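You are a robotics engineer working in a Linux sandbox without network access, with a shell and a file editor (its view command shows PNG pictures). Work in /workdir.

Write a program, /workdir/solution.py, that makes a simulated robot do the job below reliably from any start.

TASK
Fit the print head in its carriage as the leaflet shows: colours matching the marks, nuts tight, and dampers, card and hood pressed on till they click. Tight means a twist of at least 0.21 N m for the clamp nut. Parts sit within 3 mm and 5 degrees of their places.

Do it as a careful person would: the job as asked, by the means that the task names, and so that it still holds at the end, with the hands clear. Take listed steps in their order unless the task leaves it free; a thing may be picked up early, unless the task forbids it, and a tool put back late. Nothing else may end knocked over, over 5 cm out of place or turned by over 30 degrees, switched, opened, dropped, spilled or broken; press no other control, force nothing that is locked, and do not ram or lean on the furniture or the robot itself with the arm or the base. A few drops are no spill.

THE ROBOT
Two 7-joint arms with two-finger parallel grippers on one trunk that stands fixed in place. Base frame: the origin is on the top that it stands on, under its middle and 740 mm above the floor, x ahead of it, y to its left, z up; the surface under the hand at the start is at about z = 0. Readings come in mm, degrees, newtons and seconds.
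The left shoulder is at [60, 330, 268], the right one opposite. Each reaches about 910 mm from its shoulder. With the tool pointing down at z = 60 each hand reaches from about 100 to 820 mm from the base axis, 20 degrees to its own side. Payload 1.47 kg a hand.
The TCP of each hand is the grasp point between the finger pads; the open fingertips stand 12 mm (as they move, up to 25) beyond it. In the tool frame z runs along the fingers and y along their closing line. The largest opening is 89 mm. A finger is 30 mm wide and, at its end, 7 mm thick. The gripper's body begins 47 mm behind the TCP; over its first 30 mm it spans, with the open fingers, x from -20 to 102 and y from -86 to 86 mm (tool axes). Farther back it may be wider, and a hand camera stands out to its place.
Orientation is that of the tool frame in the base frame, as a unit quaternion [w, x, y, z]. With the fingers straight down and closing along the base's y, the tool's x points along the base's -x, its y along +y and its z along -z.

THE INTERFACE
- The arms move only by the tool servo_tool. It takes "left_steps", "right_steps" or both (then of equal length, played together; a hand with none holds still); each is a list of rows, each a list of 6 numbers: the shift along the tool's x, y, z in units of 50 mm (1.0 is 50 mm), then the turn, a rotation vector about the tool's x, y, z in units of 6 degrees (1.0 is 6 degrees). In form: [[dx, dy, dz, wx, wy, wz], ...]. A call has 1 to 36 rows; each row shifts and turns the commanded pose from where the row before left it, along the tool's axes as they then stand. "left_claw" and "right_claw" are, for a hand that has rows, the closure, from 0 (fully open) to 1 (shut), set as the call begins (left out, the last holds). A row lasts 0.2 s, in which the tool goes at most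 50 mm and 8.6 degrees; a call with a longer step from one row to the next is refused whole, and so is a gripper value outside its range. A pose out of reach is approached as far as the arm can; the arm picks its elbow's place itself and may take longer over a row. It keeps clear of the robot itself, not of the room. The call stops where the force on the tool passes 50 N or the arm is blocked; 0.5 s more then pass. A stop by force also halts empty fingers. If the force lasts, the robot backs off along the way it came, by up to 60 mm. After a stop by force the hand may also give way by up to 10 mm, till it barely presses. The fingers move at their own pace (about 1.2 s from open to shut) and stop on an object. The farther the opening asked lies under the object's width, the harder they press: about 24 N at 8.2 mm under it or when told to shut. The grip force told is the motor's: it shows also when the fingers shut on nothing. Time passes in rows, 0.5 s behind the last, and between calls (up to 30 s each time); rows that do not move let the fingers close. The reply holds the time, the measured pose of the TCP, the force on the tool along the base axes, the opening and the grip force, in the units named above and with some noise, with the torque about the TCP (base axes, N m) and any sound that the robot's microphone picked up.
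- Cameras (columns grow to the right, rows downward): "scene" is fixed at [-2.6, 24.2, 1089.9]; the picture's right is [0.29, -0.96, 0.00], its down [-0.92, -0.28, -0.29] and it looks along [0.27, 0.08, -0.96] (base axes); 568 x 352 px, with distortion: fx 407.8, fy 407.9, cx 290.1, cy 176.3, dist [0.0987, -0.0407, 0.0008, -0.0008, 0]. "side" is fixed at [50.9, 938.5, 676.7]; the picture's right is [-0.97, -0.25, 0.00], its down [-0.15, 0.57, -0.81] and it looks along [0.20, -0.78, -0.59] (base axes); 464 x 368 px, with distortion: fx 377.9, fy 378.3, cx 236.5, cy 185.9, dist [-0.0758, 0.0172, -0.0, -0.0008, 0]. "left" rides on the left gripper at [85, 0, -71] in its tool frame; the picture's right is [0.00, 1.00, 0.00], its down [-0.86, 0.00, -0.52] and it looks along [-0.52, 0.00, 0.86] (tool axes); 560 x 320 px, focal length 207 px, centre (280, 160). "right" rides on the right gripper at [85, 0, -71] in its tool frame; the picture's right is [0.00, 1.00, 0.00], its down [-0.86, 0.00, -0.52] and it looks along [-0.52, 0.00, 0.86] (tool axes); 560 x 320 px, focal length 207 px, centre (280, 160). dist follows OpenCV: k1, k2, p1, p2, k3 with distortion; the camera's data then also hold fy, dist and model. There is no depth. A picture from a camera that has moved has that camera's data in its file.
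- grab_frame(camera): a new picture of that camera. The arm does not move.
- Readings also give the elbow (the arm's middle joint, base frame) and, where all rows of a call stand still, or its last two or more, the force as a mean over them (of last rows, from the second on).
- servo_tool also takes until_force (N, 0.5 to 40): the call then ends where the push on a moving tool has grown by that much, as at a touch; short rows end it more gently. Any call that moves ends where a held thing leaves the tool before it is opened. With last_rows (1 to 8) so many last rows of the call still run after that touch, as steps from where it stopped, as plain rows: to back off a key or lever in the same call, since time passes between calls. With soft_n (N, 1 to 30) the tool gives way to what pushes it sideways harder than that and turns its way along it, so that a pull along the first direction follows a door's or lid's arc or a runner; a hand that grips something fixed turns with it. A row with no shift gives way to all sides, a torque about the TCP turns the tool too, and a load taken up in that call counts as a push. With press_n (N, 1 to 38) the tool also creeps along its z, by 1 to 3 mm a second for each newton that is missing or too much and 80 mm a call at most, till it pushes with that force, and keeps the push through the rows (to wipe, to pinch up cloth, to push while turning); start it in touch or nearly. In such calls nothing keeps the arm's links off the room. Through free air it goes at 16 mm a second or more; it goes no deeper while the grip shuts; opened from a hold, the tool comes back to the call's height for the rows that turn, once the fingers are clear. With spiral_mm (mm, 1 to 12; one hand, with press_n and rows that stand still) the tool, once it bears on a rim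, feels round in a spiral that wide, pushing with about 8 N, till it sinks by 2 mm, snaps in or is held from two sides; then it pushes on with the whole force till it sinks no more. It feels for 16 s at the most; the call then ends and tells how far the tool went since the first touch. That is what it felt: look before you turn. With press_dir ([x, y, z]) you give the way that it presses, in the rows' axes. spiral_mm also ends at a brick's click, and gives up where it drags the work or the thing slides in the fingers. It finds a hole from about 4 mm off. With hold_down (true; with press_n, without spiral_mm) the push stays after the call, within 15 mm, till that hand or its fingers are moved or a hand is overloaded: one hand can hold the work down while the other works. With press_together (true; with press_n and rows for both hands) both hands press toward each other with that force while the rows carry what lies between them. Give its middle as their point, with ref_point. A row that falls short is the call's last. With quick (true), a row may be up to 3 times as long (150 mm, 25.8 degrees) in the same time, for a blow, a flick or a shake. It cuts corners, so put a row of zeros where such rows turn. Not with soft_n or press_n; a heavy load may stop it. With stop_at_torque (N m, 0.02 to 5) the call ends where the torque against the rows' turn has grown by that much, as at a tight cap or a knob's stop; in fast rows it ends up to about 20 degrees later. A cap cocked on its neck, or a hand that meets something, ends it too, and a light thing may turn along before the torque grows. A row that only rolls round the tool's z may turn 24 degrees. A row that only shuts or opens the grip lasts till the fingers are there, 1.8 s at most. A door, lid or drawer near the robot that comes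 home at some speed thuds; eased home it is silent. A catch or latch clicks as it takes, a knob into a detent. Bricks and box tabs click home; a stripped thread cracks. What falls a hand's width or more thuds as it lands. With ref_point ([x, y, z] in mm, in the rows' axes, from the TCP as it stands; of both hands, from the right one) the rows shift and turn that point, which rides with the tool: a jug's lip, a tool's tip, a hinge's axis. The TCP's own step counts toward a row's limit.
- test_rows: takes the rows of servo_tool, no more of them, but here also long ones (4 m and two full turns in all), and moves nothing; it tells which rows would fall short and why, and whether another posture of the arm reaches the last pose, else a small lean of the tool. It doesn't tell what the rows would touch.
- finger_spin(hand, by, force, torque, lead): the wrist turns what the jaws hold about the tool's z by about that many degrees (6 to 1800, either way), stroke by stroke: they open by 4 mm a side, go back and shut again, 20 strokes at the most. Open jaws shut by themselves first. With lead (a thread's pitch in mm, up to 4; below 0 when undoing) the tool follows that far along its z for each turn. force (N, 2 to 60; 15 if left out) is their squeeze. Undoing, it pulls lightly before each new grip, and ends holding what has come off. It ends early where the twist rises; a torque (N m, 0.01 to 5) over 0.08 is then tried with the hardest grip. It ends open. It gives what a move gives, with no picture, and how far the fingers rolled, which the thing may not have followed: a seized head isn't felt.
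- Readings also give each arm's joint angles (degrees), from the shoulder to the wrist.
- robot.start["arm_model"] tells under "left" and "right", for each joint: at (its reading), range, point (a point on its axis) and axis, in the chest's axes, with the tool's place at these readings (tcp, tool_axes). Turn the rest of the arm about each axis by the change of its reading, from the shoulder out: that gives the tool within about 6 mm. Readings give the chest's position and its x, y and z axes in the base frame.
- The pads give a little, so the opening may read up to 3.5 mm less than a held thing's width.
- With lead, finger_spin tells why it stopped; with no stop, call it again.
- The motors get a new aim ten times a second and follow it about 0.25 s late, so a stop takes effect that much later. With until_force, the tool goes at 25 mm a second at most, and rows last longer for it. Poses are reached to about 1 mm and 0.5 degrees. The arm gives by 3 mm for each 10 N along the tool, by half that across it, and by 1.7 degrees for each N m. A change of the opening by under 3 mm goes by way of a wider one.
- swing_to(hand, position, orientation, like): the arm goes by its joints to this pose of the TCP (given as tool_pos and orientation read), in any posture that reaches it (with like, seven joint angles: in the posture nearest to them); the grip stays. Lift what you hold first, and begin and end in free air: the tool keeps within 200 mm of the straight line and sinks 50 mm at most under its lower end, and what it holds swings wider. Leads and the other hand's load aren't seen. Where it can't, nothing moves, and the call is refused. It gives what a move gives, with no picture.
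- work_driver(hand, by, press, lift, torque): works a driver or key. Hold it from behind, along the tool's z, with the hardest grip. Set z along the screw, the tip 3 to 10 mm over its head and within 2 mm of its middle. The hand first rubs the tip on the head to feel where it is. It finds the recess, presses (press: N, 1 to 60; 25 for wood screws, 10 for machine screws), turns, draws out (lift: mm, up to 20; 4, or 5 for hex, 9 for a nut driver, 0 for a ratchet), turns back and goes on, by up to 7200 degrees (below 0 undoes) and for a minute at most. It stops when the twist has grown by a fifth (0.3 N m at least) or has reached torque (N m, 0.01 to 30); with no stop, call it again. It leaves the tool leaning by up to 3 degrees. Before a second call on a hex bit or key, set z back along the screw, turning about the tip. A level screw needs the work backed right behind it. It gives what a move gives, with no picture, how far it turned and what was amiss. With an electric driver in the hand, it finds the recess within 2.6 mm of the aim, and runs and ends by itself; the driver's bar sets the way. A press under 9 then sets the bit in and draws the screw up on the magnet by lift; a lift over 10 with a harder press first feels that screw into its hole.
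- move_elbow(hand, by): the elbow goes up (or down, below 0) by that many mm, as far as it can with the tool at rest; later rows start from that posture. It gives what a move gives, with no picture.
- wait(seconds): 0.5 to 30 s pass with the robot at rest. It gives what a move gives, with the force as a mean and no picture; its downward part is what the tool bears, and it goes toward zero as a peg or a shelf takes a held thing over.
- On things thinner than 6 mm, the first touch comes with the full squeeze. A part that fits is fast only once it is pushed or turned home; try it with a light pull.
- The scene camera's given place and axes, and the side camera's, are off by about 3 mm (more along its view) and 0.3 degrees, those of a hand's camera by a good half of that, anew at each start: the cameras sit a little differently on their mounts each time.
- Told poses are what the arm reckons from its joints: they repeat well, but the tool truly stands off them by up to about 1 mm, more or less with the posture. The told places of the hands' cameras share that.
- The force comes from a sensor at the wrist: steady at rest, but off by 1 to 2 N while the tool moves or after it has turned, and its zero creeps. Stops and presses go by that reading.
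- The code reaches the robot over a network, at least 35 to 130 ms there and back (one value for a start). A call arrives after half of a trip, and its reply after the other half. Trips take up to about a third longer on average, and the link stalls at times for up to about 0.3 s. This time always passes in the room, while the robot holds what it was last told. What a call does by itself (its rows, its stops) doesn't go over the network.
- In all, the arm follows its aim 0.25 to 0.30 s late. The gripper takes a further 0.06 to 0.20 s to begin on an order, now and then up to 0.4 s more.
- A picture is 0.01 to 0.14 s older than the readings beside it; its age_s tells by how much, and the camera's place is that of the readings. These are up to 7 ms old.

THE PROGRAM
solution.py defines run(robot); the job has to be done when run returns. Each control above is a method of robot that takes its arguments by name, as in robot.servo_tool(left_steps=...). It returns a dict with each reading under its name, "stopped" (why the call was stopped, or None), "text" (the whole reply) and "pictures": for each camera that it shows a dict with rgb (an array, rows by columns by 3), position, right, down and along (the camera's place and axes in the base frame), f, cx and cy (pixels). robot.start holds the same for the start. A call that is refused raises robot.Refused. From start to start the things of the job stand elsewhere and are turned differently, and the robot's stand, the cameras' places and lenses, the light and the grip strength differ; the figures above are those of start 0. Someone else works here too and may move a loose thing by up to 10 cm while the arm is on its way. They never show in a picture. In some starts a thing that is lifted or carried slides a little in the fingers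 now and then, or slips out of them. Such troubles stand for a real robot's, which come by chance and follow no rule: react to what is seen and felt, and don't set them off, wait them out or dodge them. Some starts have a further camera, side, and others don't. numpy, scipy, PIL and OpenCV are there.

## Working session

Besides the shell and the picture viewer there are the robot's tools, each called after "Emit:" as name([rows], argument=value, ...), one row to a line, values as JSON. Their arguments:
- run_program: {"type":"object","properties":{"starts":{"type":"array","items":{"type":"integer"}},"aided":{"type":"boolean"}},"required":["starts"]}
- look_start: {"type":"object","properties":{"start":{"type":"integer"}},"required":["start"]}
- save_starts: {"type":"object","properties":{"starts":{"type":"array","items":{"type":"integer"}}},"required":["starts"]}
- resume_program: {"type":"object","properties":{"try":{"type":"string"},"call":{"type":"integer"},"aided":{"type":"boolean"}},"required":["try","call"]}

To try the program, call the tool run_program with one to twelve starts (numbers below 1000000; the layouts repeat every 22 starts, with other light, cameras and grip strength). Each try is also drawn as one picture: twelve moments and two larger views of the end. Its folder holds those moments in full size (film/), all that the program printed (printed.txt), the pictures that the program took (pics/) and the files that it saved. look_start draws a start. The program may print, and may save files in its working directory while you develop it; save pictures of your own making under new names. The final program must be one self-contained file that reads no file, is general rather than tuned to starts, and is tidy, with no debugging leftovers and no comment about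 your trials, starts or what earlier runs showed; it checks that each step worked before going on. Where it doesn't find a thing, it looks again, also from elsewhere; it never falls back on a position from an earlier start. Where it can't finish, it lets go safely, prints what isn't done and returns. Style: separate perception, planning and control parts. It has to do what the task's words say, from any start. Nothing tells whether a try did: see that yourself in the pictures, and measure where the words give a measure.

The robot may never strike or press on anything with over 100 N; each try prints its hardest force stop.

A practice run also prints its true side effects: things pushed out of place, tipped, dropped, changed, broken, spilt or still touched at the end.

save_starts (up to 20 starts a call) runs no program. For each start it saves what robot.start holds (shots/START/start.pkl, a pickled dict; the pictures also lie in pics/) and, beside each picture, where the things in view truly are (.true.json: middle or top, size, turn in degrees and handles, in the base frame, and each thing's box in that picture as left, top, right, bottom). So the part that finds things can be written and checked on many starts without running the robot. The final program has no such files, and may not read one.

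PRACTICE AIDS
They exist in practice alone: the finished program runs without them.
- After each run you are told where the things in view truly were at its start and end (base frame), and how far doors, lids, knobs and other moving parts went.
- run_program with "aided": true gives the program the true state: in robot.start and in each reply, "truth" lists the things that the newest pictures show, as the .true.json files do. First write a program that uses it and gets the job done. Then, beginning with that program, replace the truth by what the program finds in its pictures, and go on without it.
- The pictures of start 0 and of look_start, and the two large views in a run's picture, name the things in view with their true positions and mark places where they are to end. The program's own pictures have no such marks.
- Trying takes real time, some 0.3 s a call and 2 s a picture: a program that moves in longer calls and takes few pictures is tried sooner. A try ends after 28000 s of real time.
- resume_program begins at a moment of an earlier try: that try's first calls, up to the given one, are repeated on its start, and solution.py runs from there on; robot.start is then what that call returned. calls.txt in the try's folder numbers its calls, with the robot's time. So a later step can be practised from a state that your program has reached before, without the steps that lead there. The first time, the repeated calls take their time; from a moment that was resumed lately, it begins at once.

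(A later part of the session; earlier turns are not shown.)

```bash
cd /workdir && cat src/20_view.py src/22_search.py
```

```text
# ======================================================================================
# Perception
# ======================================================================================

Sight = namedtuple("Sight", "depth colour paint normal owner glassy")


def bench_colour(rgb):
    """The colour of the bench: of the wide pale areas in a picture, it is the warmest."""
    pixels = rgb.reshape(-1, 3)
    pixels = pixels[(pixels[:, 1] >= 0.45 * np.percentile(pixels[:, 1], 90))]
    tints = np.log((pixels[:, ::2] + 1) / (pixels[:, 1:2] + 1))
    reds, blues = np.arange(-0.1, 0.3, 0.01), np.arange(-0.45, 0.1, 0.01)
    counts = cv2.GaussianBlur(np.histogram2d(*tints.T, bins=(reds, blues))[0], None, 1.2)
    peaks = (counts == cv2.dilate(counts, np.ones((3, 3)))) & (counts > 0.05 * counts.max())
    red, blue = np.unravel_index((peaks * counts * np.exp((reds[1:, None] - blues[1:]) / 0.07)).argmax(), counts.shape)
    distances = np.linalg.norm(tints - [reds[red] + 0.005, blues[blue] + 0.005], axis=1)
    chosen = distances < distances.min() + 0.03
    red, blue = np.median(tints[chosen], axis=0)
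    return np.float32(np.percentile(pixels[chosen, 1], 65) * np.exp([red, 0, blue]))


def even_out(rgb):
    """Scales a picture so that the bench has its own colour everywhere, whatever the light."""
    small = cv2.resize(rgb, None, fx=0.25, fy=0.25, interpolation=cv2.INTER_AREA).astype(np.float32)
    overall = bench_colour(small)
    logs, light = np.log((small + 1) / (overall + 1)), np.zeros_like(small)
    for tint_spread, level_spread, width in ((0.04, 0.3, 14), (0.025, 0.12, 9), (0.02, 0.07, 7)):
        rest = logs - light
        level = rest.mean(2, keepdims=True)
        weight = np.exp(-0.5 * (((rest - level) / tint_spread) ** 2).sum(2) - 0.5 * (level[..., 0] / level_spread) ** 2)
        total = cv2.GaussianBlur(weight, None, width)[..., None] + 0.02
        light += cv2.GaussianBlur(rest * weight[..., None], None, width) / total
    return rgb * cv2.resize(PALETTE[0] / overall * np.exp(-light), rgb.shape[1::-1])


def looks_of(name):
    """The colours that a paint takes in light and shade, and with a sheen on it."""
    darkest, brightest, sheen, warmth = LIGHTING.get(name, (0.4, 1.2, 60, 1.4))
    shade, sheen, warmth, tint = (axis.reshape(-1, 1) for axis in np.meshgrid(
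        np.linspace(darkest, brightest, 60), np.linspace(-sheen / 3, sheen, 12), np.linspace(0, warmth, 4), (0, 0.5, 1)))
    lit = PALETTE[PAINT[name]] * shade * np.minimum(shade, 1) ** (warmth * [-0.11, 0, 0.19])
    colours = np.maximum(lit + sheen * (PALETTE[0] / PALETTE[0].mean()) ** tint, 0)
    return colours * 255 / np.maximum(colours.max(1, keepdims=True), 255)


@functools.lru_cache(maxsize=None)
def match_table():
    """How well each colour, in steps of 3, matches each paint, from 0 to 1."""
    colours = np.indices((86, 86, 86)).reshape(3, -1).T * 3 + 1
    level = colours.mean(1)
    table = np.ones((len(PAINTS), len(colours)), np.float16)
    for name in PAINTS.keys() - {"any", "print"}:
        unlike = np.ones((86, 86, 86), bool)
        unlike[tuple((looks_of(name).T / 3).astype(int))] = False
        spread = 2.5 + 0.016 * level + 0.06 * max(np.ptp(PAINTS[name]) - 40, 0)
        table[PAINT[name]] = np.exp(-0.5 * (3 * distance_transform_edt(unlike).ravel() / spread) ** 2)
    table[PAINT["bench"]] *= np.interp(level / PALETTE[0].mean(), (0.5, 0.7, 0.9), (0.1, 0.5, 1))
    table[PAINT["print"]] = np.interp(level, (120, 160), (1, 0))
    return table


class View:
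    """A picture with its camera; `robot` holds the robot's own bodies as they stood then."""

    def __init__(self, picture, camera=None, mount=np.eye(4), robot=()):
        self.told = np.eye(4)
        axes = np.column_stack([picture["right"], picture["down"], picture["along"]])
        self.told[:3, :3] = Rotation.from_matrix(axes).as_matrix()
        self.told[:3, 3] = picture["position"]
        self.camera, self.pose = camera, self.told @ mount
        self.focal = np.array([picture["f"], picture.get("fy", picture["f"])])
        self.centre = np.array([picture["cx"], picture["cy"]]) - 0.5
        rgb = np.ascontiguousarray(picture["rgb"])
        self.valid = np.ones(rgb.shape[:2], bool)
        if picture.get("dist") is not None:
            lens = np.array([[self.focal[0], 0, self.centre[0]], [0, self.focal[1], self.centre[1]], [0, 0, 1]])
            distortion = np.asarray(picture["dist"], float)
            rgb = cv2.undistort(rgb, lens, distortion)
            self.valid = cv2.undistort(self.valid.astype(np.float32), lens, distortion) > 0.99
        self.rgb = even_out(rgb)
        self.size = np.array(rgb.shape[1::-1])
        self.robot = [body for body in robot if self.window(body) is not None]

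    def codes(self):
        """Each pixel's column in the match table."""
        steps = self.rgb * (85.0 / np.maximum(self.rgb.max(2, keepdims=True), 255))
        return steps.astype(np.int32) @ np.int32([86 * 86, 86, 1])

    def window(self, body, margin=0):
        """Left, top, right and bottom of the part of the picture where a body may show, or None."""
        corners = apply(body.pose, body.shape.corners)
        if (apply(inverse(self.pose), corners)[:, 2] < 1).all():
            return None
        pixels = self.project(corners)
        low = np.maximum(pixels.min(0) - margin, 0).astype(int)
        high = np.minimum(pixels.max(0) + margin + 2, self.size).astype(int)
        return (*low, *high) if (high > low).all() else None

    def near(self, body, others):
        """Those of the other bodies, and of the robot's, that may touch this one in the picture."""
        left, top, right, bottom = self.window(body, 3)
        windows = [(other, self.window(other)) for other in [*others, *self.robot]]
        return [other for other, w in windows if w and w[0] < right and w[2] > left and w[1] < bottom and w[3] > top]

    @property
    def eye(self):
        return place_of(self.pose)

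    def project(self, points):
        local = apply(inverse(self.pose), points)
        return local[..., :2] / np.maximum(local[..., 2:], 1.0) * self.focal + self.centre

    def rays(self, pixels):
        flat = (np.asarray(pixels, float) - self.centre) / self.focal
        return unit(np.concatenate([flat, np.ones_like(flat[..., :1])], axis=-1)) @ self.pose[:3, :3].T

    def on_level(self, pixels, height):
        rays = self.rays(pixels)
        return self.eye + rays * (height - self.eye[2]) / np.minimum(rays[..., 2:], -1e-3)

    def shows(self, pixels, margin=0.0):
        return ((pixels >= margin) & (pixels <= self.size - 1 - margin)).all(-1)

    def sample(self, pixels, image=None):
        """Values at an array of pixel positions with two leading dimensions."""
        return cv2.remap(self.rgb if image is None else image, pixels.astype(np.float32), None,
                         cv2.INTER_LINEAR, borderMode=cv2.BORDER_REPLICATE)

    def expect(self, bodies, pixels):
        """What these pixels would show with these bodies on the bench; owner -1 is the bench."""
        rays = self.rays(pixels)
        count = len(rays)
        depth, glass = np.full(count, 5000.0), np.full(count, np.inf)
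        paint, normal = np.zeros(count, int), np.tile(Z, (count, 1))
        owner, glass_owner = np.full(count, -1), np.full(count, -1)
        for index, (shape, pose) in enumerate(bodies):
            distance, colour, face, pane = shape.cast(apply(inverse(pose), self.eye), rays @ pose[:3, :3])
            closer = distance < depth
            depth[closer], paint[closer], owner[closer] = distance[closer], colour[closer], index
            normal[closer] = face[closer] @ pose[:3, :3].T
            glass_owner[pane < glass] = index
            glass = np.minimum(glass, pane)
        upward = np.clip(normal[:, 2:], -0.5, 1)
        colour = PALETTE[paint] * (np.array([0.7, 0.67, 0.62]) * (1 - upward) + upward)
        glassy = glass < depth
        colour[glassy] = 0.45 * colour[glassy] + 0.55 * PALETTE[PAINT["glass"]]
        owner[glassy] = glass_owner[glassy]
        return Sight(depth, colour, paint, normal, owner, glassy)


class Outline:
    """The edges of one body that a view should show, and where the picture has them."""

    def __init__(self, view, body, others):
        self.view = view
        shape, pose = body
        eye = apply(inverse(pose), view.eye)
        pixel = norm(eye - shape.middle) / view.focal[0]
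        points, tangents = shape.edges(eye, 2.0 ** round(math.log2(max(3 * pixel, norm(shape.high - shape.low) / 70))))
        self.points, self.tangents = points, tangents
        pixels, normals = self.project(pose)
        seen = view.shows(pixels, 3) & (apply(inverse(view.pose) @ pose, points)[:, 2] > 10)
        bodies = [body, *others]
        seen[seen] = view.expect(bodies, pixels[seen]).depth > np.linalg.norm(points[seen] - eye, axis=1) - 0.6
        pixels, normals = pixels[seen], normals[seen]
        before, after = view.expect(bodies, pixels - 0.6 * normals), view.expect(bodies, pixels + 0.6 * normals)
        step = after.colour - before.colour
        self.contrast = np.linalg.norm(step, axis=1)
        keep = (self.contrast > 14) & ((before.owner == 0) | (after.owner == 0))
        keep &= (before.paint != PAINT["any"]) & (after.paint != PAINT["any"])
        self.crease = ((before.paint == after.paint) & (before.glassy == after.glassy))[keep]
        self.glossy = (np.isin(before.paint, GLOSSY) | np.isin(after.paint, GLOSSY))[keep]
        self.points, self.tangents = points[seen][keep], tangents[seen][keep]
        self.step, self.contrast = unit(step[keep]), self.contrast[keep]
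        self.sides = np.stack([before.colour[keep], after.colour[keep]], axis=1)
        self.found, self.normals, self.weights = None, None, None

    def project(self, pose):
        pixels = self.view.project(apply(pose, self.points))
        along = self.view.project(apply(pose, self.points + 0.1 * self.tangents)) - pixels
        return pixels, unit(along[:, ::-1] * [1, -1] + 1e-12)

    def search(self, pose, reach):
        """Finds each edge within `reach` pixels of where this pose puts it."""
        pixels, self.normals = self.project(pose)
        offsets = np.arange(-reach - 1.5, reach + 1.6, 0.5)
        line = pixels[:, None] + offsets[:, None] * self.normals[:, None]
        along = self.normals[:, None, ::-1] * [1, -1]
        profile = sum(self.view.sample(line + k * along) for k in (-1, 0, 1)) / 3
        change = profile[:, 4:] + profile[:, 3:-1] - profile[:, 1:-3] - profile[:, :-4]
        right_way = np.einsum("nkc,nc->nk", change, self.step) / 1.5
        wrong_way = np.sqrt(np.maximum((change ** 2).sum(2) / 1.5 ** 2 - right_way ** 2, 0))
        offsets, middle = offsets[3:-3], right_way[:, 1:-1]
        peak = (middle >= right_way[:, :-2]) & (middle > right_way[:, 2:])
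        strength = np.clip((middle - 0.5 * wrong_way[:, 1:-1] - 3) / (0.4 * self.contrast[:, None] + 4), 0, 1.3) * peak
        strength /= np.maximum(1, middle / (2 * self.contrast[:, None] + 20)) ** 2
        best = (strength * np.exp(-0.5 * (offsets / reach) ** 2)).argmax(1)
        rows = np.arange(len(best))
        a, b, c = (right_way[rows, best + k] for k in range(3))
        fraction = np.clip(0.5 * (a - c) / np.minimum(a - 2 * b + c, -1e-6), -0.5, 0.5)
        self.found = pixels + (offsets[best] + 0.5 * fraction)[:, None] * self.normals
        self.weights = np.minimum(strength[rows, best], 1) * self.worth()

    def worth(self):
        return np.minimum(self.contrast / 60, 1) * np.where(self.crease | self.glossy, 0.4, 1)

    def errors(self, pose, camera=None):
        local = apply(inverse(self.view.pose if camera is None else camera) @ pose, self.points)
        pixels = local[:, :2] / np.maximum(local[:, 2:], 1.0) * self.view.focal + self.view.centre
        return ((pixels - self.found) * self.normals).sum(1)


GLOSSY = [PAINT["steel"], PAINT["brass"]]


def robust_solve(errors, weights, values, spreads, scale):
    """Gauss-Newton with outliers weighted down; `spreads` is how far each value may be from zero."""
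    for _ in range(3):
        error = errors(values)
        slopes = np.column_stack([(errors(values + 0.01 * step) - error) / 0.01 for step in np.eye(len(values))])
        weight = weights / (1 + (error / scale) ** 2) ** 2
        prior = 1 / np.asarray(spreads, float) ** 2
        values = values - np.linalg.solve(slopes.T @ (slopes * weight[:, None]) + np.diag(prior),
                                          slopes.T @ (weight * error) + prior * values)
    return values



def refine(views, body, others, spreads, reaches=(5, 3, 2), axes=np.eye(4)):
    """Fits a body's edges to the views. It may shift and turn along these axes by about the spreads.

    Gives the body and the share of its edges that the views bear out.
    """
    pivot = axes.copy()
    pivot[:3, 3] = apply(body.pose, body.shape.middle)
    values, support = np.zeros(6), 0.0

    def posed(values):
        return pivot @ nudge(values) @ inverse(pivot) @ body.pose

    def errors(values):
        pose = posed(values)
        return np.concatenate([outline.errors(pose) for outline in outlines])

    for reach in reaches:
        outlines = outlines_of(views, Body(body.shape, posed(values)), others, reach)
        if not outlines:
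            return body, 0.0
        weights = np.concatenate([outline.weights for outline in outlines])
        values = robust_solve(errors, weights, values, np.maximum(spreads, 1e-3), max(0.7, reach / 2.5))
        support = weights @ np.exp(-0.5 * errors(values) ** 2) / (sum(o.worth().sum() for o in outlines) + 2)
    return Body(body.shape, posed(values)), support


def outlines_of(views, body, others, reach):
    outlines = [Outline(view, body, view.near(body, others)) for view in views if view.window(body)]
    outlines = [outline for outline in outlines if len(outline.points) > 3]
    for outline in outlines:
        outline.search(body.pose, reach)
    return outlines


def calibrate(views, body, body_spreads, mount_spreads):
    """How one camera truly sits on its mount, from its views of a body, and that body's pose."""
    values = np.zeros(12)

    def errors(values):
        pose, mount = body.pose @ nudge(values), nudge(values[6:])
        return np.concatenate([outline.errors(pose, outline.view.told @ mount) for outline in outlines])

    for reach in (8, 6, 4, 3, 2, 2):
        outlines = outlines_of(views, Body(body.shape, body.pose @ nudge(values)), (), reach)
        if not outlines:
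            break
        weights = np.concatenate([outline.weights for outline in outlines])
        values = robust_solve(errors, weights, values, np.maximum([*body_spreads, *mount_spreads], 1e-3),
                              max(0.7, reach / 2.5))
        for view in views:
            view.pose = view.told @ nudge(values[6:])
    return nudge(values[6:]), Body(body.shape, body.pose @ nudge(values))


class Evidence:
    """What is left to explain in a view, or in a window of it, besides the bench and the known bodies."""

    def __init__(self, view, bodies, window=None):
        self.view, self.limits = view, window or (0, 0, *view.size)
        left, top, right, bottom = self.limits
        self.depth = np.zeros(view.valid.shape, np.float32)
        self.depth[top + 1:bottom - 1, left + 1:right - 1] = 5000
        self.depth *= view.valid
        self.bench = match_table()[0][view.codes].astype(np.float32)
        self.explained = self.bench.copy()
        for body in [*view.robot, *bodies]:
            self.add(body)

    def draw(self, body):
        """The rows and columns that a body may cover, and its distances and paints there."""
        window = self.view.window(body, 2) or (0, 0, 0, 0)
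        left, top = np.maximum(window[:2], self.limits[:2])
        right, bottom = np.maximum(np.minimum(window[2:], self.limits[2:]), (left, top))
        pixels = np.stack(np.meshgrid(np.arange(left, right), np.arange(top, bottom)), axis=-1)
        rays = self.view.rays(pixels.reshape(-1, 2)) @ body.pose[:3, :3]
        depth, paint, _, glass = body.shape.cast(apply(inverse(body.pose), self.view.eye), rays)
        paint[glass < depth] = PAINT["glass"]
        size = pixels.shape[:2]
        return np.s_[top:bottom, left:right], np.minimum(depth, glass).reshape(size), paint.reshape(size)

    def add(self, body):
        area, depth, paints = self.draw(body)
        closer = depth < self.depth[area]
        self.depth[area][closer] = depth[closer]
        for paint in np.unique(paints[closer]):
            near = cv2.dilate((closer & (paints == paint)).astype(np.uint8), np.ones((5, 5), np.uint8))
            self.explained[area] = np.maximum(self.explained[area], near * match_table()[paint][self.view.codes[area]])

    def rate(self, shape, poses):
        """For many poses of a shape: how much more of the view it would explain, and how much of it would show."""
        places, normals, areas, paints = shape.skin
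        local = (inverse(self.view.pose) @ poses).astype(np.float32)
        x, y, z = np.moveaxis(local[:, :3, :3] @ places.T + local[:, :3, 3:], 1, 0)
        eyes = -np.einsum("nij,ni->nj", local[:, :3, :3], local[:, :3, 3])
        square = x * x + y * y + z * z
        columns, rows = (np.clip(side / np.maximum(z, 1) * np.float32(focal) + np.float32(centre + 0.5), 0, size - 1)
                         .astype(int) for side, focal, centre, size in
                         zip((x, y), self.view.focal, self.view.centre, self.view.size))
        pixels = rows * self.view.size[0] + columns
        weight = np.maximum(eyes @ normals.T - (places * normals).sum(1), 0) / square * areas.astype(np.float32)
        weight *= square < (self.depth.take(pixels) + 4) ** 2
        gain = match_table()[paints, self.view.codes.take(pixels)] - self.explained.take(pixels)
        return np.array([(weight * gain).sum(1), weight.sum(1)])

    def rate_exactly(self, body):
        """As `rate`, for one pose and pixel by pixel."""
        area, depth, paints = self.draw(body)
        shown = depth < self.depth[area] + 4
        gain = match_table()[paints[shown], self.view.codes[area][shown]] - self.explained[area][shown]
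        weight = depth[shown] / self.view.focal.prod()
        return np.array([weight @ gain, weight.sum()])

    def from_above(self, places, paints):
        """For a grid of places: unexplained paint of these kinds, bench, and how well each place is seen."""
        unexplained = np.maximum(match_table()[paints].max(0)[self.view.codes] - self.explained, 0)
        layers = self.view.sample(self.view.project(places), np.dstack([unexplained, self.bench, self.depth]))
        distance = np.linalg.norm(places - self.view.eye, axis=-1)
        weight = (distance < layers[..., 2] + 25) * 300 / distance
        return np.array([layers[..., 0] * weight, layers[..., 1] * weight, weight])


def likely_places(evidence, places, paints, width, count):
    """The places of a grid where a patch of these paints, about this wide, lies alone on the bench."""
    paint, bench, weight = sum(each.from_above(places, paints) for each in evidence)
    cell = norm(places[0, 1] - places[0, 0])

    def mean(layer, spread):
        return cv2.GaussianBlur(layer, None, spread / cell) / (cv2.GaussianBlur(weight, None, spread / cell) + 0.1)

    merit = (mean(paint, width / 3) - mean(paint, width)) * np.minimum(mean(bench, width / 2 + 25), 0.45) ** 2
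    found = []
    while len(found) < count and merit.max() > 0.002:
        found.append(places[np.unravel_index(merit.argmax(), merit.shape)])
        merit[np.linalg.norm(places - found[-1], axis=-1) < width] = 0
    return found


def shaken(poses, centre, spreads, random):
    """The poses, each shifted and turned at random about the shape's centre, along the base axes."""
    noise = random.normal(size=(len(poses), 6)) * spreads
    result = poses.copy()
    result[:, :3, :3] = Rotation.from_rotvec(noise[:, 3:], degrees=True).as_matrix() @ poses[:, :3, :3]
    result[:, :3, 3] += noise[:, :3] + (poses - result)[:, :3, :3] @ centre
    return result


def best_pose(evidence, shape, poses, spreads, rounds=5):
    """Improves the best of these poses by ever smaller random changes, and gives the very best."""
    random = np.random.default_rng(0)
    for done in range(rounds + 1):
        gains = sum(each.rate(shape, poses) for each in evidence)[0]
        best = poses[np.argsort(-gains)[:max(16 >> done, 3)]]
        copies = np.repeat(best, 200 // len(best), axis=0)
        poses = np.concatenate([best, shaken(copies, shape.middle, np.multiply(spreads, 0.7 ** done), random)])
    return poses[0]


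def scattered(rest, place, radius, count, yaws=(-180, 180)):
    """Random poses of a thing that rests on the bench in this way, near this place."""
    random = np.random.default_rng(0)
    places = np.asarray(place)[:2] + random.normal(size=(count, 2)) * np.divide(radius, 2)
    return flat_poses(places, random.uniform(*yaws, count)) @ rest


def likeness(evidence, body):
    """From -1, where the views show bare bench, to 1, where they show just this body; 0 if it is hidden."""
    gain, weight = sum(each.rate_exactly(body) for each in evidence)
    return gain / (weight + 0.3)


Finding = namedtuple("Finding", "body likeness support")
CERTAIN, SURE, LIKELY = 0.62, 0.5, 0.3


def merit_of(finding):
    return np.clip(finding.likeness, 0, 0.6) ** (1 / 3) * finding.support ** (2 / 3)


def grid_of(pose, xs, ys, height, cell=5.0):
    return apply(pose, np.stack(np.meshgrid(np.arange(*xs, cell), np.arange(*ys, cell), [height]), axis=-1)[:, :, 0])


def find_at(evidence, kind, place, others):
    """The pose of a thing of this kind, flat on the bench near this place, that explains the most."""
    shape, width = SHAPES[kind], KINDS[kind].width
    views, results = [each.view for each in evidence], []
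    for lie in KINDS[kind].lies:
        pose = best_pose(evidence, shape, scattered(resting(shape, lie), place, width / 3.5, int(7 * width)),
                         (width / 20 + 1, width / 20 + 1, 0, 0, 0, 600 / width), rounds=4)
        for half_turn in (0, 180) if kind in ("carriage", "head") or tilt_of(pose) % 180 > 1 else (0,):
            body = Body(shape, about(middle_of(Body(shape, pose)), turn(Z * half_turn)) @ pose)
            results.append((sum(each.rate_exactly(body) for each in evidence)[0] * (0.93 if any(lie) else 1), body))
    results.sort(key=lambda result: -result[0])
    findings = []
    for _, body in results[:2 if kind in ("carriage", "head") else 1]:
        body, support = refine(views, body, others, (3, 3, 0, 0, 0, 5), (3, 2))
        findings.append(Finding(body, likeness(evidence, body), support))
    return max(findings, key=merit_of)


def find_anywhere(evidence, kind, places, others, not_at=()):
    """The best finding of a thing of this kind over a grid of places, or None."""
    paints = [PAINT[paint] for paint in KINDS[kind].paints]
    findings = []
    for place in likely_places(evidence, places, paints, KINDS[kind].width, 5 + len(not_at)):
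        if any(norm(place - wrong) < 25 for wrong in not_at):
            continue
        probe = Body(SHAPES[kind], shift(*place[:2]))
        shown = sorted(evidence, key=lambda each: -each.rate(probe.shape, probe.pose[None])[1, 0])
        findings.append(find_at(shown[:4], kind, place, others))
        if merit_of(findings[-1]) > SURE:
            break
    return max(findings, key=merit_of, default=None)


def find_leaflet(evidence, carriage):
    """The leaflet stands behind the carriage and faces it."""
    shape = SHAPES["leaflet"]
    guesses = carriage @ scattered(turn(X * LEAFLET_LEAN), (0, 220), (300, 100), 5000, (-20, 20))
    return Body(LEAFLET_STAND, best_pose(evidence, shape, guesses, (14, 14, 0, 0, 0, 4), rounds=7))


def find_bench(evidence, carriage):
    """How far the bench reaches along the carriage's x and y: to where its colour ends all along a line."""
    span, cell = (-1000, 1000), 10
    _, bench, weight = sum(each.from_above(grid_of(carriage, span, span, 0, cell), [0]) for each in evidence)
    share, seen, ticks, limits = bench / (weight + 1e-6), weight > 0, np.arange(*span, cell), []
    for axis, side in itertools.product((1, 0), (-1, 1)):
        lines, known = (np.moveaxis(layer, axis, 0)[::side, np.abs(ticks) < 400] for layer in (share, seen))
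        known = known[:-3] & known[3:]
        drop = ((lines[:-3] - lines[3:]) * known).sum(1) / (known.sum(1) + 10) * (side * ticks[::side][:-3] > 280)
        limits.append(ticks[::side][drop.argmax()] if drop.max() > 0.2 else side * 800)
    return limits[:2], limits[2:]
```

```bash
cd /workdir && cat src/24_examine.py src/26_scene.py src/30_space.py
```

```text
FREE, FLAT = (3, 3, 3, 8, 8, 8), (3, 3, 0, 0, 0, 6)


def judged(evidence, body, others, spreads, reaches=(5, 3, 2), axes=np.eye(4)):
    body, support = refine([each.view for each in evidence], body, others, spreads, reaches, axes)
    return Finding(body, likeness(evidence, body), support)


def levelled(body):
    """The body with the face that is nearest to level set level, and on the bench if it nearly is."""
    up = max([side * axis for axis in body.pose[:3, :3].T for side in (-1, 1)], key=lambda axis: axis[2])
    body = Body(body.shape, about(middle_of(body), turn_onto(up, Z)) @ body.pose)
    return Body(body.shape, shift(z=-lowest_of(body) if lowest_of(body) < 2.2 else 0) @ body.pose)


def examine(evidence, kind, guess, others):
    """The pose of a thing near this guess from close views, however it lies or leans."""
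    shape, width = SHAPES[kind], KINDS[kind].width
    findings = [judged(evidence, guess, others, FREE)]
    if merit_of(findings[0]) < CERTAIN or tilt_of(findings[0].body.pose) > 5:
        bodies = []
        for lie in KINDS[kind].lies:
            pose = best_pose(evidence, shape, scattered(resting(shape, lie), middle_of(guess), width / 3, 400),
                             (2, 2, 2, *[250 / width] * 3))
            bodies += [Body(shape, pose @ about(shape.middle, turn(half))) for half in (0 * X, 180 * X, 180 * Z)
                       if kind == "head" or not half[2]]
        bodies.sort(key=lambda body: -sum(each.rate_exactly(body) for each in evidence)[0])
        findings += [judged(evidence, body, others, FREE) for body in bodies[:4]]
    best = max(findings, key=lambda finding: merit_of(finding) + min(lowest_of(finding.body) + 2, 0) / 30)
    level = levelled(best.body)
    flat = judged(evidence, level, others, (3, 3, 2 * (lowest_of(level) > 1), 0, 0, 6), (3, 2))
    lean = norm(turn_of(inverse(level.pose) @ best.body.pose))
    return flat if lean < 200 / width - 2 or merit_of(flat) > merit_of(best) - 0.02 else best


class Eyes:
    """Takes pictures and keeps the scene up to date with them."""

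    def __init__(self, rig, scene):
        self.rig, self.scene = rig, scene
        self.mounts = {camera: np.eye(4) for camera in rig.start_pictures}
        self.fixed_cameras = [camera for camera in self.mounts if camera not in ("left", "right")]
        self.phantoms = []

    def view(self, camera, picture=None):
        return View(picture or self.rig.picture(camera), camera, self.mounts[camera], self.rig.bodies())

    def overview(self):
        return [self.view(camera) for camera in self.mounts]

    def _evidence(self, views, *without):
        return [Evidence(view, self.scene.bodies(*without)) for view in views]

    def _evidence_round(self, views, name, body, margin):
        """Evidence for a window round one thing, which is quicker."""
        room = Body(Shape([block(*(body.shape.high - body.shape.low)[:2] + 2 * margin, -margin,
                                 body.shape.high[2] + margin, "any")]), body.pose)
        return [Evidence(view, self.scene.bodies(name), view.window(room)) for view in views if view.window(room)]

    def find_workplace(self, views):
        """Finds the carriage, the leaflet and the bench's edges; tells whether it did."""
        evidence = self._evidence(views, *self.scene.things)
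        carriage = find_anywhere(evidence, "carriage", grid_of(np.eye(4), (-100, 850), (-800, 800), 16), [])
        if carriage is None or merit_of(carriage) < LIKELY:
            return False
        self.scene.things["carriage"] = carriage.body
        self.find_surroundings(views)
        return True

    def find_surroundings(self, views):
        evidence = self._evidence(views, "leaflet")
        self.scene.things["leaflet"] = find_leaflet(evidence, self.scene.carriage)
        for each in evidence:
            each.add(self.scene.things["leaflet"])
        self.scene.bench = find_bench(evidence, self.scene.carriage)

    def calibrate(self, views):
        """Learns from its views of the carriage how a camera sits; a hand's camera also places the carriage."""
        camera, carriage = views[0].camera, self.scene.things["carriage"]
        if camera in self.fixed_cameras:
            self.mounts[camera], _ = calibrate(views, carriage, np.zeros(6), (3, 3, 6, 0.3, 0.3, 0.3))
        else:
            carriage = find_at(self._evidence(views, "carriage"), "carriage", middle_of(carriage), []).body
            self.mounts[camera], self.scene.things["carriage"] = calibrate(
                views, carriage, (10, 10, 0, 0, 0, 5), (2, 2, 2, 0.25, 0.25, 0.25))

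    def missing(self):
        names = [name for kind in KINDS for name in ([f"{kind} 1", f"{kind} 2"] if kind == "nut" else [kind])]
        return [name for name in names if name not in self.scene.things]

    def find_missing(self, views):
        evidence = self._evidence(views) if self.missing() else []
        for name in self.missing():
            kind = kind_of(name)
            finding = find_anywhere(evidence, kind, self.scene.bench_grid(SHAPES[kind].middle[2], 25), self.scene.bodies(),
                                    [place for each, place in self.phantoms if each == kind])
            if finding and merit_of(finding) > LIKELY:
                self.scene.things[name] = finding.body
                for each in evidence:
                    each.add(finding.body)

    def examine(self, name, views):
        """Places a thing exactly from close views, or forgets it if it isn't there; tells which."""
        guess = self.scene.things[name]
        evidence = self._evidence_round(views, name, guess, 30)
        finding = evidence and examine(evidence, kind_of(name), guess, self.scene.bodies(name))
        if finding and merit_of(finding) > LIKELY + 0.05:
            self.scene.things[name] = finding.body
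        else:
            del self.scene.things[name]
        return name in self.scene.things

    def review(self, name, views):
        """Examines a thing and its loose neighbours, and looks for whatever has gone from its place."""
        around = Boxes([self.scene.things[name]])
        loose = [each for each in self.scene.things if each in SEATS and each not in self.scene.fitted and each != name]
        for each in loose:
            body = self.scene.things[each]
            gap = around.gap(Boxes([body]), 60)
            evidence = self._evidence_round(views, each, body, 5)
            gain, shown = sum((one.rate_exactly(body) for one in evidence), np.zeros(2))
            if gap < 60 and shown > 2:
                self.examine(each, views)
            elif shown > 2 and gain < -0.3 * shown:
                del self.scene.things[each]
        found = self.examine(name, views)
        self.find_missing(views)
        return found

    def follow(self, name, view):
        """The thing as one close view shows it, if it is still where it was; else None."""
        body = self.scene.things[name]
        finding = judged(self._evidence_round([view], name, body, 10), body, self.scene.bodies(name), (2, 2, 0, 0, 0, 3))
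        return finding.body if merit_of(finding) > LIKELY + 0.05 else None

    def in_hand(self, name, view, held, tool):
        """Where a held part is now, as it may have slid along the pads; None if it cannot be made out."""
        others, evidence = self.scene.bodies(name), self._evidence_round([view], name, held, 20)
        steady = judged(evidence, held, others, (0.5, 0.3, 0.1, 0.1, 0.1, 0.3), (4, 2), tool)
        findings = [judged(evidence, held, others, (4, 0.3, 4, 0.1, 8, 0.3), (12, 8, 5, 3, 2), tool)]
        best = max([steady, *findings], key=lambda finding: merit_of(finding) + 0.04 * (finding is steady))
        return best.body if merit_of(best) > LIKELY else None

    def carriage_in(self, view, name, held):
        """The carriage's pose as this view shows it, which shares the errors of the hand's own pose."""
        others = [*self.scene.bodies(name, "carriage"), held]
        body, support = refine([view], self.scene.things["carriage"], others, (2, 2, 0.1, 0, 0, 0.3), (4, 3, 2))
        return body.pose if support > 0.25 else self.scene.carriage


class Scene:
    """What is known of the things on the bench."""

    def __init__(self):
        self.things, self.fitted, self.bench = {}, set(), None

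    def bodies(self, *without):
        return [body for name, body in self.things.items() if name not in without]

    @property
    def carriage(self):
        return self.things["carriage"].pose

    def seat(self, name):
        return self.carriage @ SEATS[name].pose

    @property
    def wall(self):
        """Everything behind the leaflet counts as wall."""
        if "leaflet" not in self.things:
            return Body(WALL, shift(z=-2000))
        foot = apply(inverse(self.carriage), place_of(self.things["leaflet"].pose))
        return Body(WALL, self.carriage @ shift(y=foot[1] + 205))

    def bench_grid(self, height, margin, cell=5.0):
        xs, ys = (np.add(limits, (margin, -margin)) for limits in self.bench)
        return grid_of(self.carriage, xs, ys, height, cell)


# ======================================================================================
# Planning
# ======================================================================================

DOWN = turn(Y * 180)
FAR = 40.0
# Gaps to keep on the way: to the bench, to the things on it, to all that is large, to the wall, to the arm itself.
TRAVEL_GAPS = np.array([20.0, 14, 16, 10, 15])
WORK_GAPS = np.array([-np.inf, -np.inf, 6, 0, 8])


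class Boxes:
    """Bodies as a heap of blocks and rods, for telling gaps."""

    def __init__(self, bodies):
        self.centres = np.vstack([apply(pose, shape.centres) for shape, pose in bodies])
        self.axes = np.array([pose[:3, :3] for shape, pose in bodies for _ in shape.solids])
        self.halves = np.vstack([shape.halves for shape, _ in bodies])
        self.radial = np.vstack([shape.radial for shape, _ in bodies])
        self.extents = self._reach(np.s_[:], np.eye(3)[None])
        self.lowest = (self.centres - self.extents)[:, 2].min()

    def _reach(self, index, directions):
        parts, radial = np.abs(directions @ self.axes[index]) * self.halves[index, None], self.radial[index, None]
        return (parts * (1 - radial)).sum(2) + np.sqrt((parts * parts * radial).sum(2))

    def gap(self, other, most=FAR):
        """The gap between the two heaps is at least this; below zero they may overlap."""
        apart = (np.abs(self.centres[:, None] - other.centres) - self.extents[:, None] - other.extents).max(2)
        mine, theirs = np.nonzero(apart < most)
        if not len(mine):
            return most
        between = (self.centres[mine] - other.centres[theirs])[:, None]
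        a, b = self.axes[mine].transpose(0, 2, 1), other.axes[theirs].transpose(0, 2, 1)
        faces = np.concatenate([a, b], axis=1)
        spokes = between - faces * (faces * between).sum(2, keepdims=True)
        edges = np.cross(a[:, :, None], b[:, None]).reshape(-1, 9, 3)
        directions = unit(np.concatenate([faces, spokes, edges], axis=1) + 1e-9)
        gaps = np.abs((directions * between).sum(2)) - self._reach(mine, directions) - other._reach(theirs, directions)
        return min(most, np.maximum(gaps.max(1), apart[mine, theirs]).min())


def effort(posture, other):
    """About the seconds that a swing between two postures takes, beyond its start."""
    return np.abs(np.subtract(posture, other)).max(-1) / 50


class Space:
    """The room that one arm has to move in."""

    def __init__(self, linkage, things, large, wall):
        self.linkage, self.blinds = linkage, [*things, *large]
        self.things, self.large, self.wall = Boxes(things), Boxes(large), Boxes([wall])

    def gaps(self, posture, opening, load=None):
        """The gaps as in TRAVEL_GAPS. The load's pose is in the tool frame."""
        bodies = self.linkage.bodies(posture, opening)
        if load:
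            bodies.append(Body(load.shape, bodies[-1].pose @ load.pose))
        arm = Boxes(bodies[2:])
        return np.array([arm.lowest, arm.gap(self.things), arm.gap(self.large), arm.gap(self.wall),
                         Boxes(bodies[6:]).gap(Boxes(bodies[:4]))])

    def hand_gap(self, tool, opening):
        """The fingers' gap to the things; the rest of the hand has to keep farther off."""
        fingers, palm = (Boxes([body]) for body in hand_bodies(tool, opening))
        return min(fingers.gap(self.things, 12), palm.gap(self.things, 16) - 4, palm.lowest - 5,
                   fingers.gap(self.large, 16) - 4, palm.gap(self.large, 20) - 8)

    def posture_for(self, tool, opening, near=None, load=None):
        """A free posture for this tool pose, like `near` if that is given, and its cost."""
        postures, costs = self.linkage.postures(tool)
        unlike = np.zeros(len(costs)) if near is None else 10 * effort(postures, near)
        for index in np.argsort(costs + unlike)[:9:3]:
            gaps = self.gaps(postures[index], opening, load)
            if (gaps >= WORK_GAPS).all():
                return postures[index], costs[index] + (FAR - gaps[2:].min()) / 10
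        return None, np.inf

    def in_sight(self, eye, point, radius):
        rays = unit(point + radius * 0.5 * np.array([X, -X, Y, -Y]) - eye)
        return all(shape.cast(apply(inverse(pose), eye), rays @ pose[:3, :3])[0].min() > norm(point - eye) - 2 * radius
                   for shape, pose in self.blinds)

    @staticmethod
    def _steps(start, end):
        count = max(3, int(np.abs(end - start) @ [10, 10, 8, 9, 4, 5, 2] / 22))
        return start + np.outer(np.arange(count + 1) / count, end - start)

    def passable(self, start, end, opening, load, needed):
        steps = self._steps(start, end)
        coarse_first = sorted(range(1, len(steps) - 1), key=lambda k: -(k & -k))
        return all((self.gaps(steps[k], opening, load) >= needed).all() for k in coarse_first)

    def _detours(self, ends, opening, load):
        """Postures to pass through: each end raised, and the arm drawn up at the ends and between them."""
        headings, postures = [self.linkage.heading(end) for end in ends], []
        for end, heading in zip(ends, headings):
            postures += [self.posture_for(shift(z=rise) @ self.linkage.tool(end), opening, end, load)[0]
                         for rise in (35, 80, 170)]
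            postures += [self.linkage.drawn_up(each, fold, end[6]) for each in (heading, np.mean(headings))
                         for fold in FOLDS]
            postures.append(np.r_[self.linkage.drawn_up(heading, FOLDS[0], 0)[:4], end[4:]])
        return [p for p in postures if p is not None and (self.gaps(p, opening, load) >= TRAVEL_GAPS).all()]

    def _explore(self, ends, opening, load, needed):
        """Grows random ways from both ends till two meet, and gives the postures on them."""
        random, trees = np.random.default_rng(0), [[[end]] for end in ends]
        headings = [self.linkage.heading(end) for end in ends]
        for _ in range(500):
            near = trees[0][random.integers(len(trees[0]))][-1]
            far = self.linkage.drawn_up(random.uniform(min(headings) - 40, max(headings) + 40), random.choice(FOLDS),
                                        random.uniform(-170, 170))
            aim = near + (far - near) * random.choice([0, 0.5, 1]) + random.normal(0, 20, 7)
            aim = np.clip(aim, self.linkage.limits[0] + 5, self.linkage.limits[1] - 5)
            for tree in trees:
                way = min(tree, key=lambda way: norm(way[-1] - aim))
                steps = self._steps(way[-1], aim)
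                free = len(list(itertools.takewhile(lambda p: (self.gaps(p, opening, load) >= needed).all(), steps[1:])))
                aim = steps[free]
                tree.append(way + [aim] if free else way)
            if free == len(steps) - 1:
                return trees[0][-1][1:] + trees[1][-1][1:-1]
            trees.reverse()
        return []

    def route(self, start, end, opening, load=None):
        """Postures from start to end with free swings between them, or None."""
        ends = [start, end]
        needed = [np.minimum(TRAVEL_GAPS, self.gaps(posture, opening, load)) - 3 for posture in ends]
        least = np.minimum(*needed)
        if self.passable(start, end, opening, load, least):
            return [end]
        nodes = self._detours(ends, opening, load)
        way = self._shortest(ends + nodes, needed + [TRAVEL_GAPS - 3] * len(nodes), opening, load)
        if way is None:
            nodes += self._explore(ends, opening, load, least)
            way = self._shortest(ends + nodes, [least] * (len(nodes) + 2), opening, load)
        return way

    def _shortest(self, nodes, needed, opening, load):
        """The quickest free way from the first of these postures to the second; a load is kept low."""
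        tolls = [1 + place_of(self.linkage.tool(node))[2] / (60 if load else 400) for node in nodes]
        queue, reached = [(0, 0, [0])], set()
        while queue:
            _, spent, way = heapq.heappop(queue)
            here = way[-1]
            if here in reached or len(way) > 1 and not self.passable(
                    nodes[way[-2]], nodes[here], opening, load, np.minimum(needed[way[-2]], needed[here])):
                continue
            if here == 1:
                return [nodes[index] for index in way[1:]]
            reached.add(here)
            for there in set(range(len(nodes))) - reached:
                cost = spent + effort(nodes[here], nodes[there]) + (tolls[there] if there > 1 else 0)
                heapq.heappush(queue, (cost + effort(nodes[there], nodes[1]), cost, way + [there]))
        return None
```

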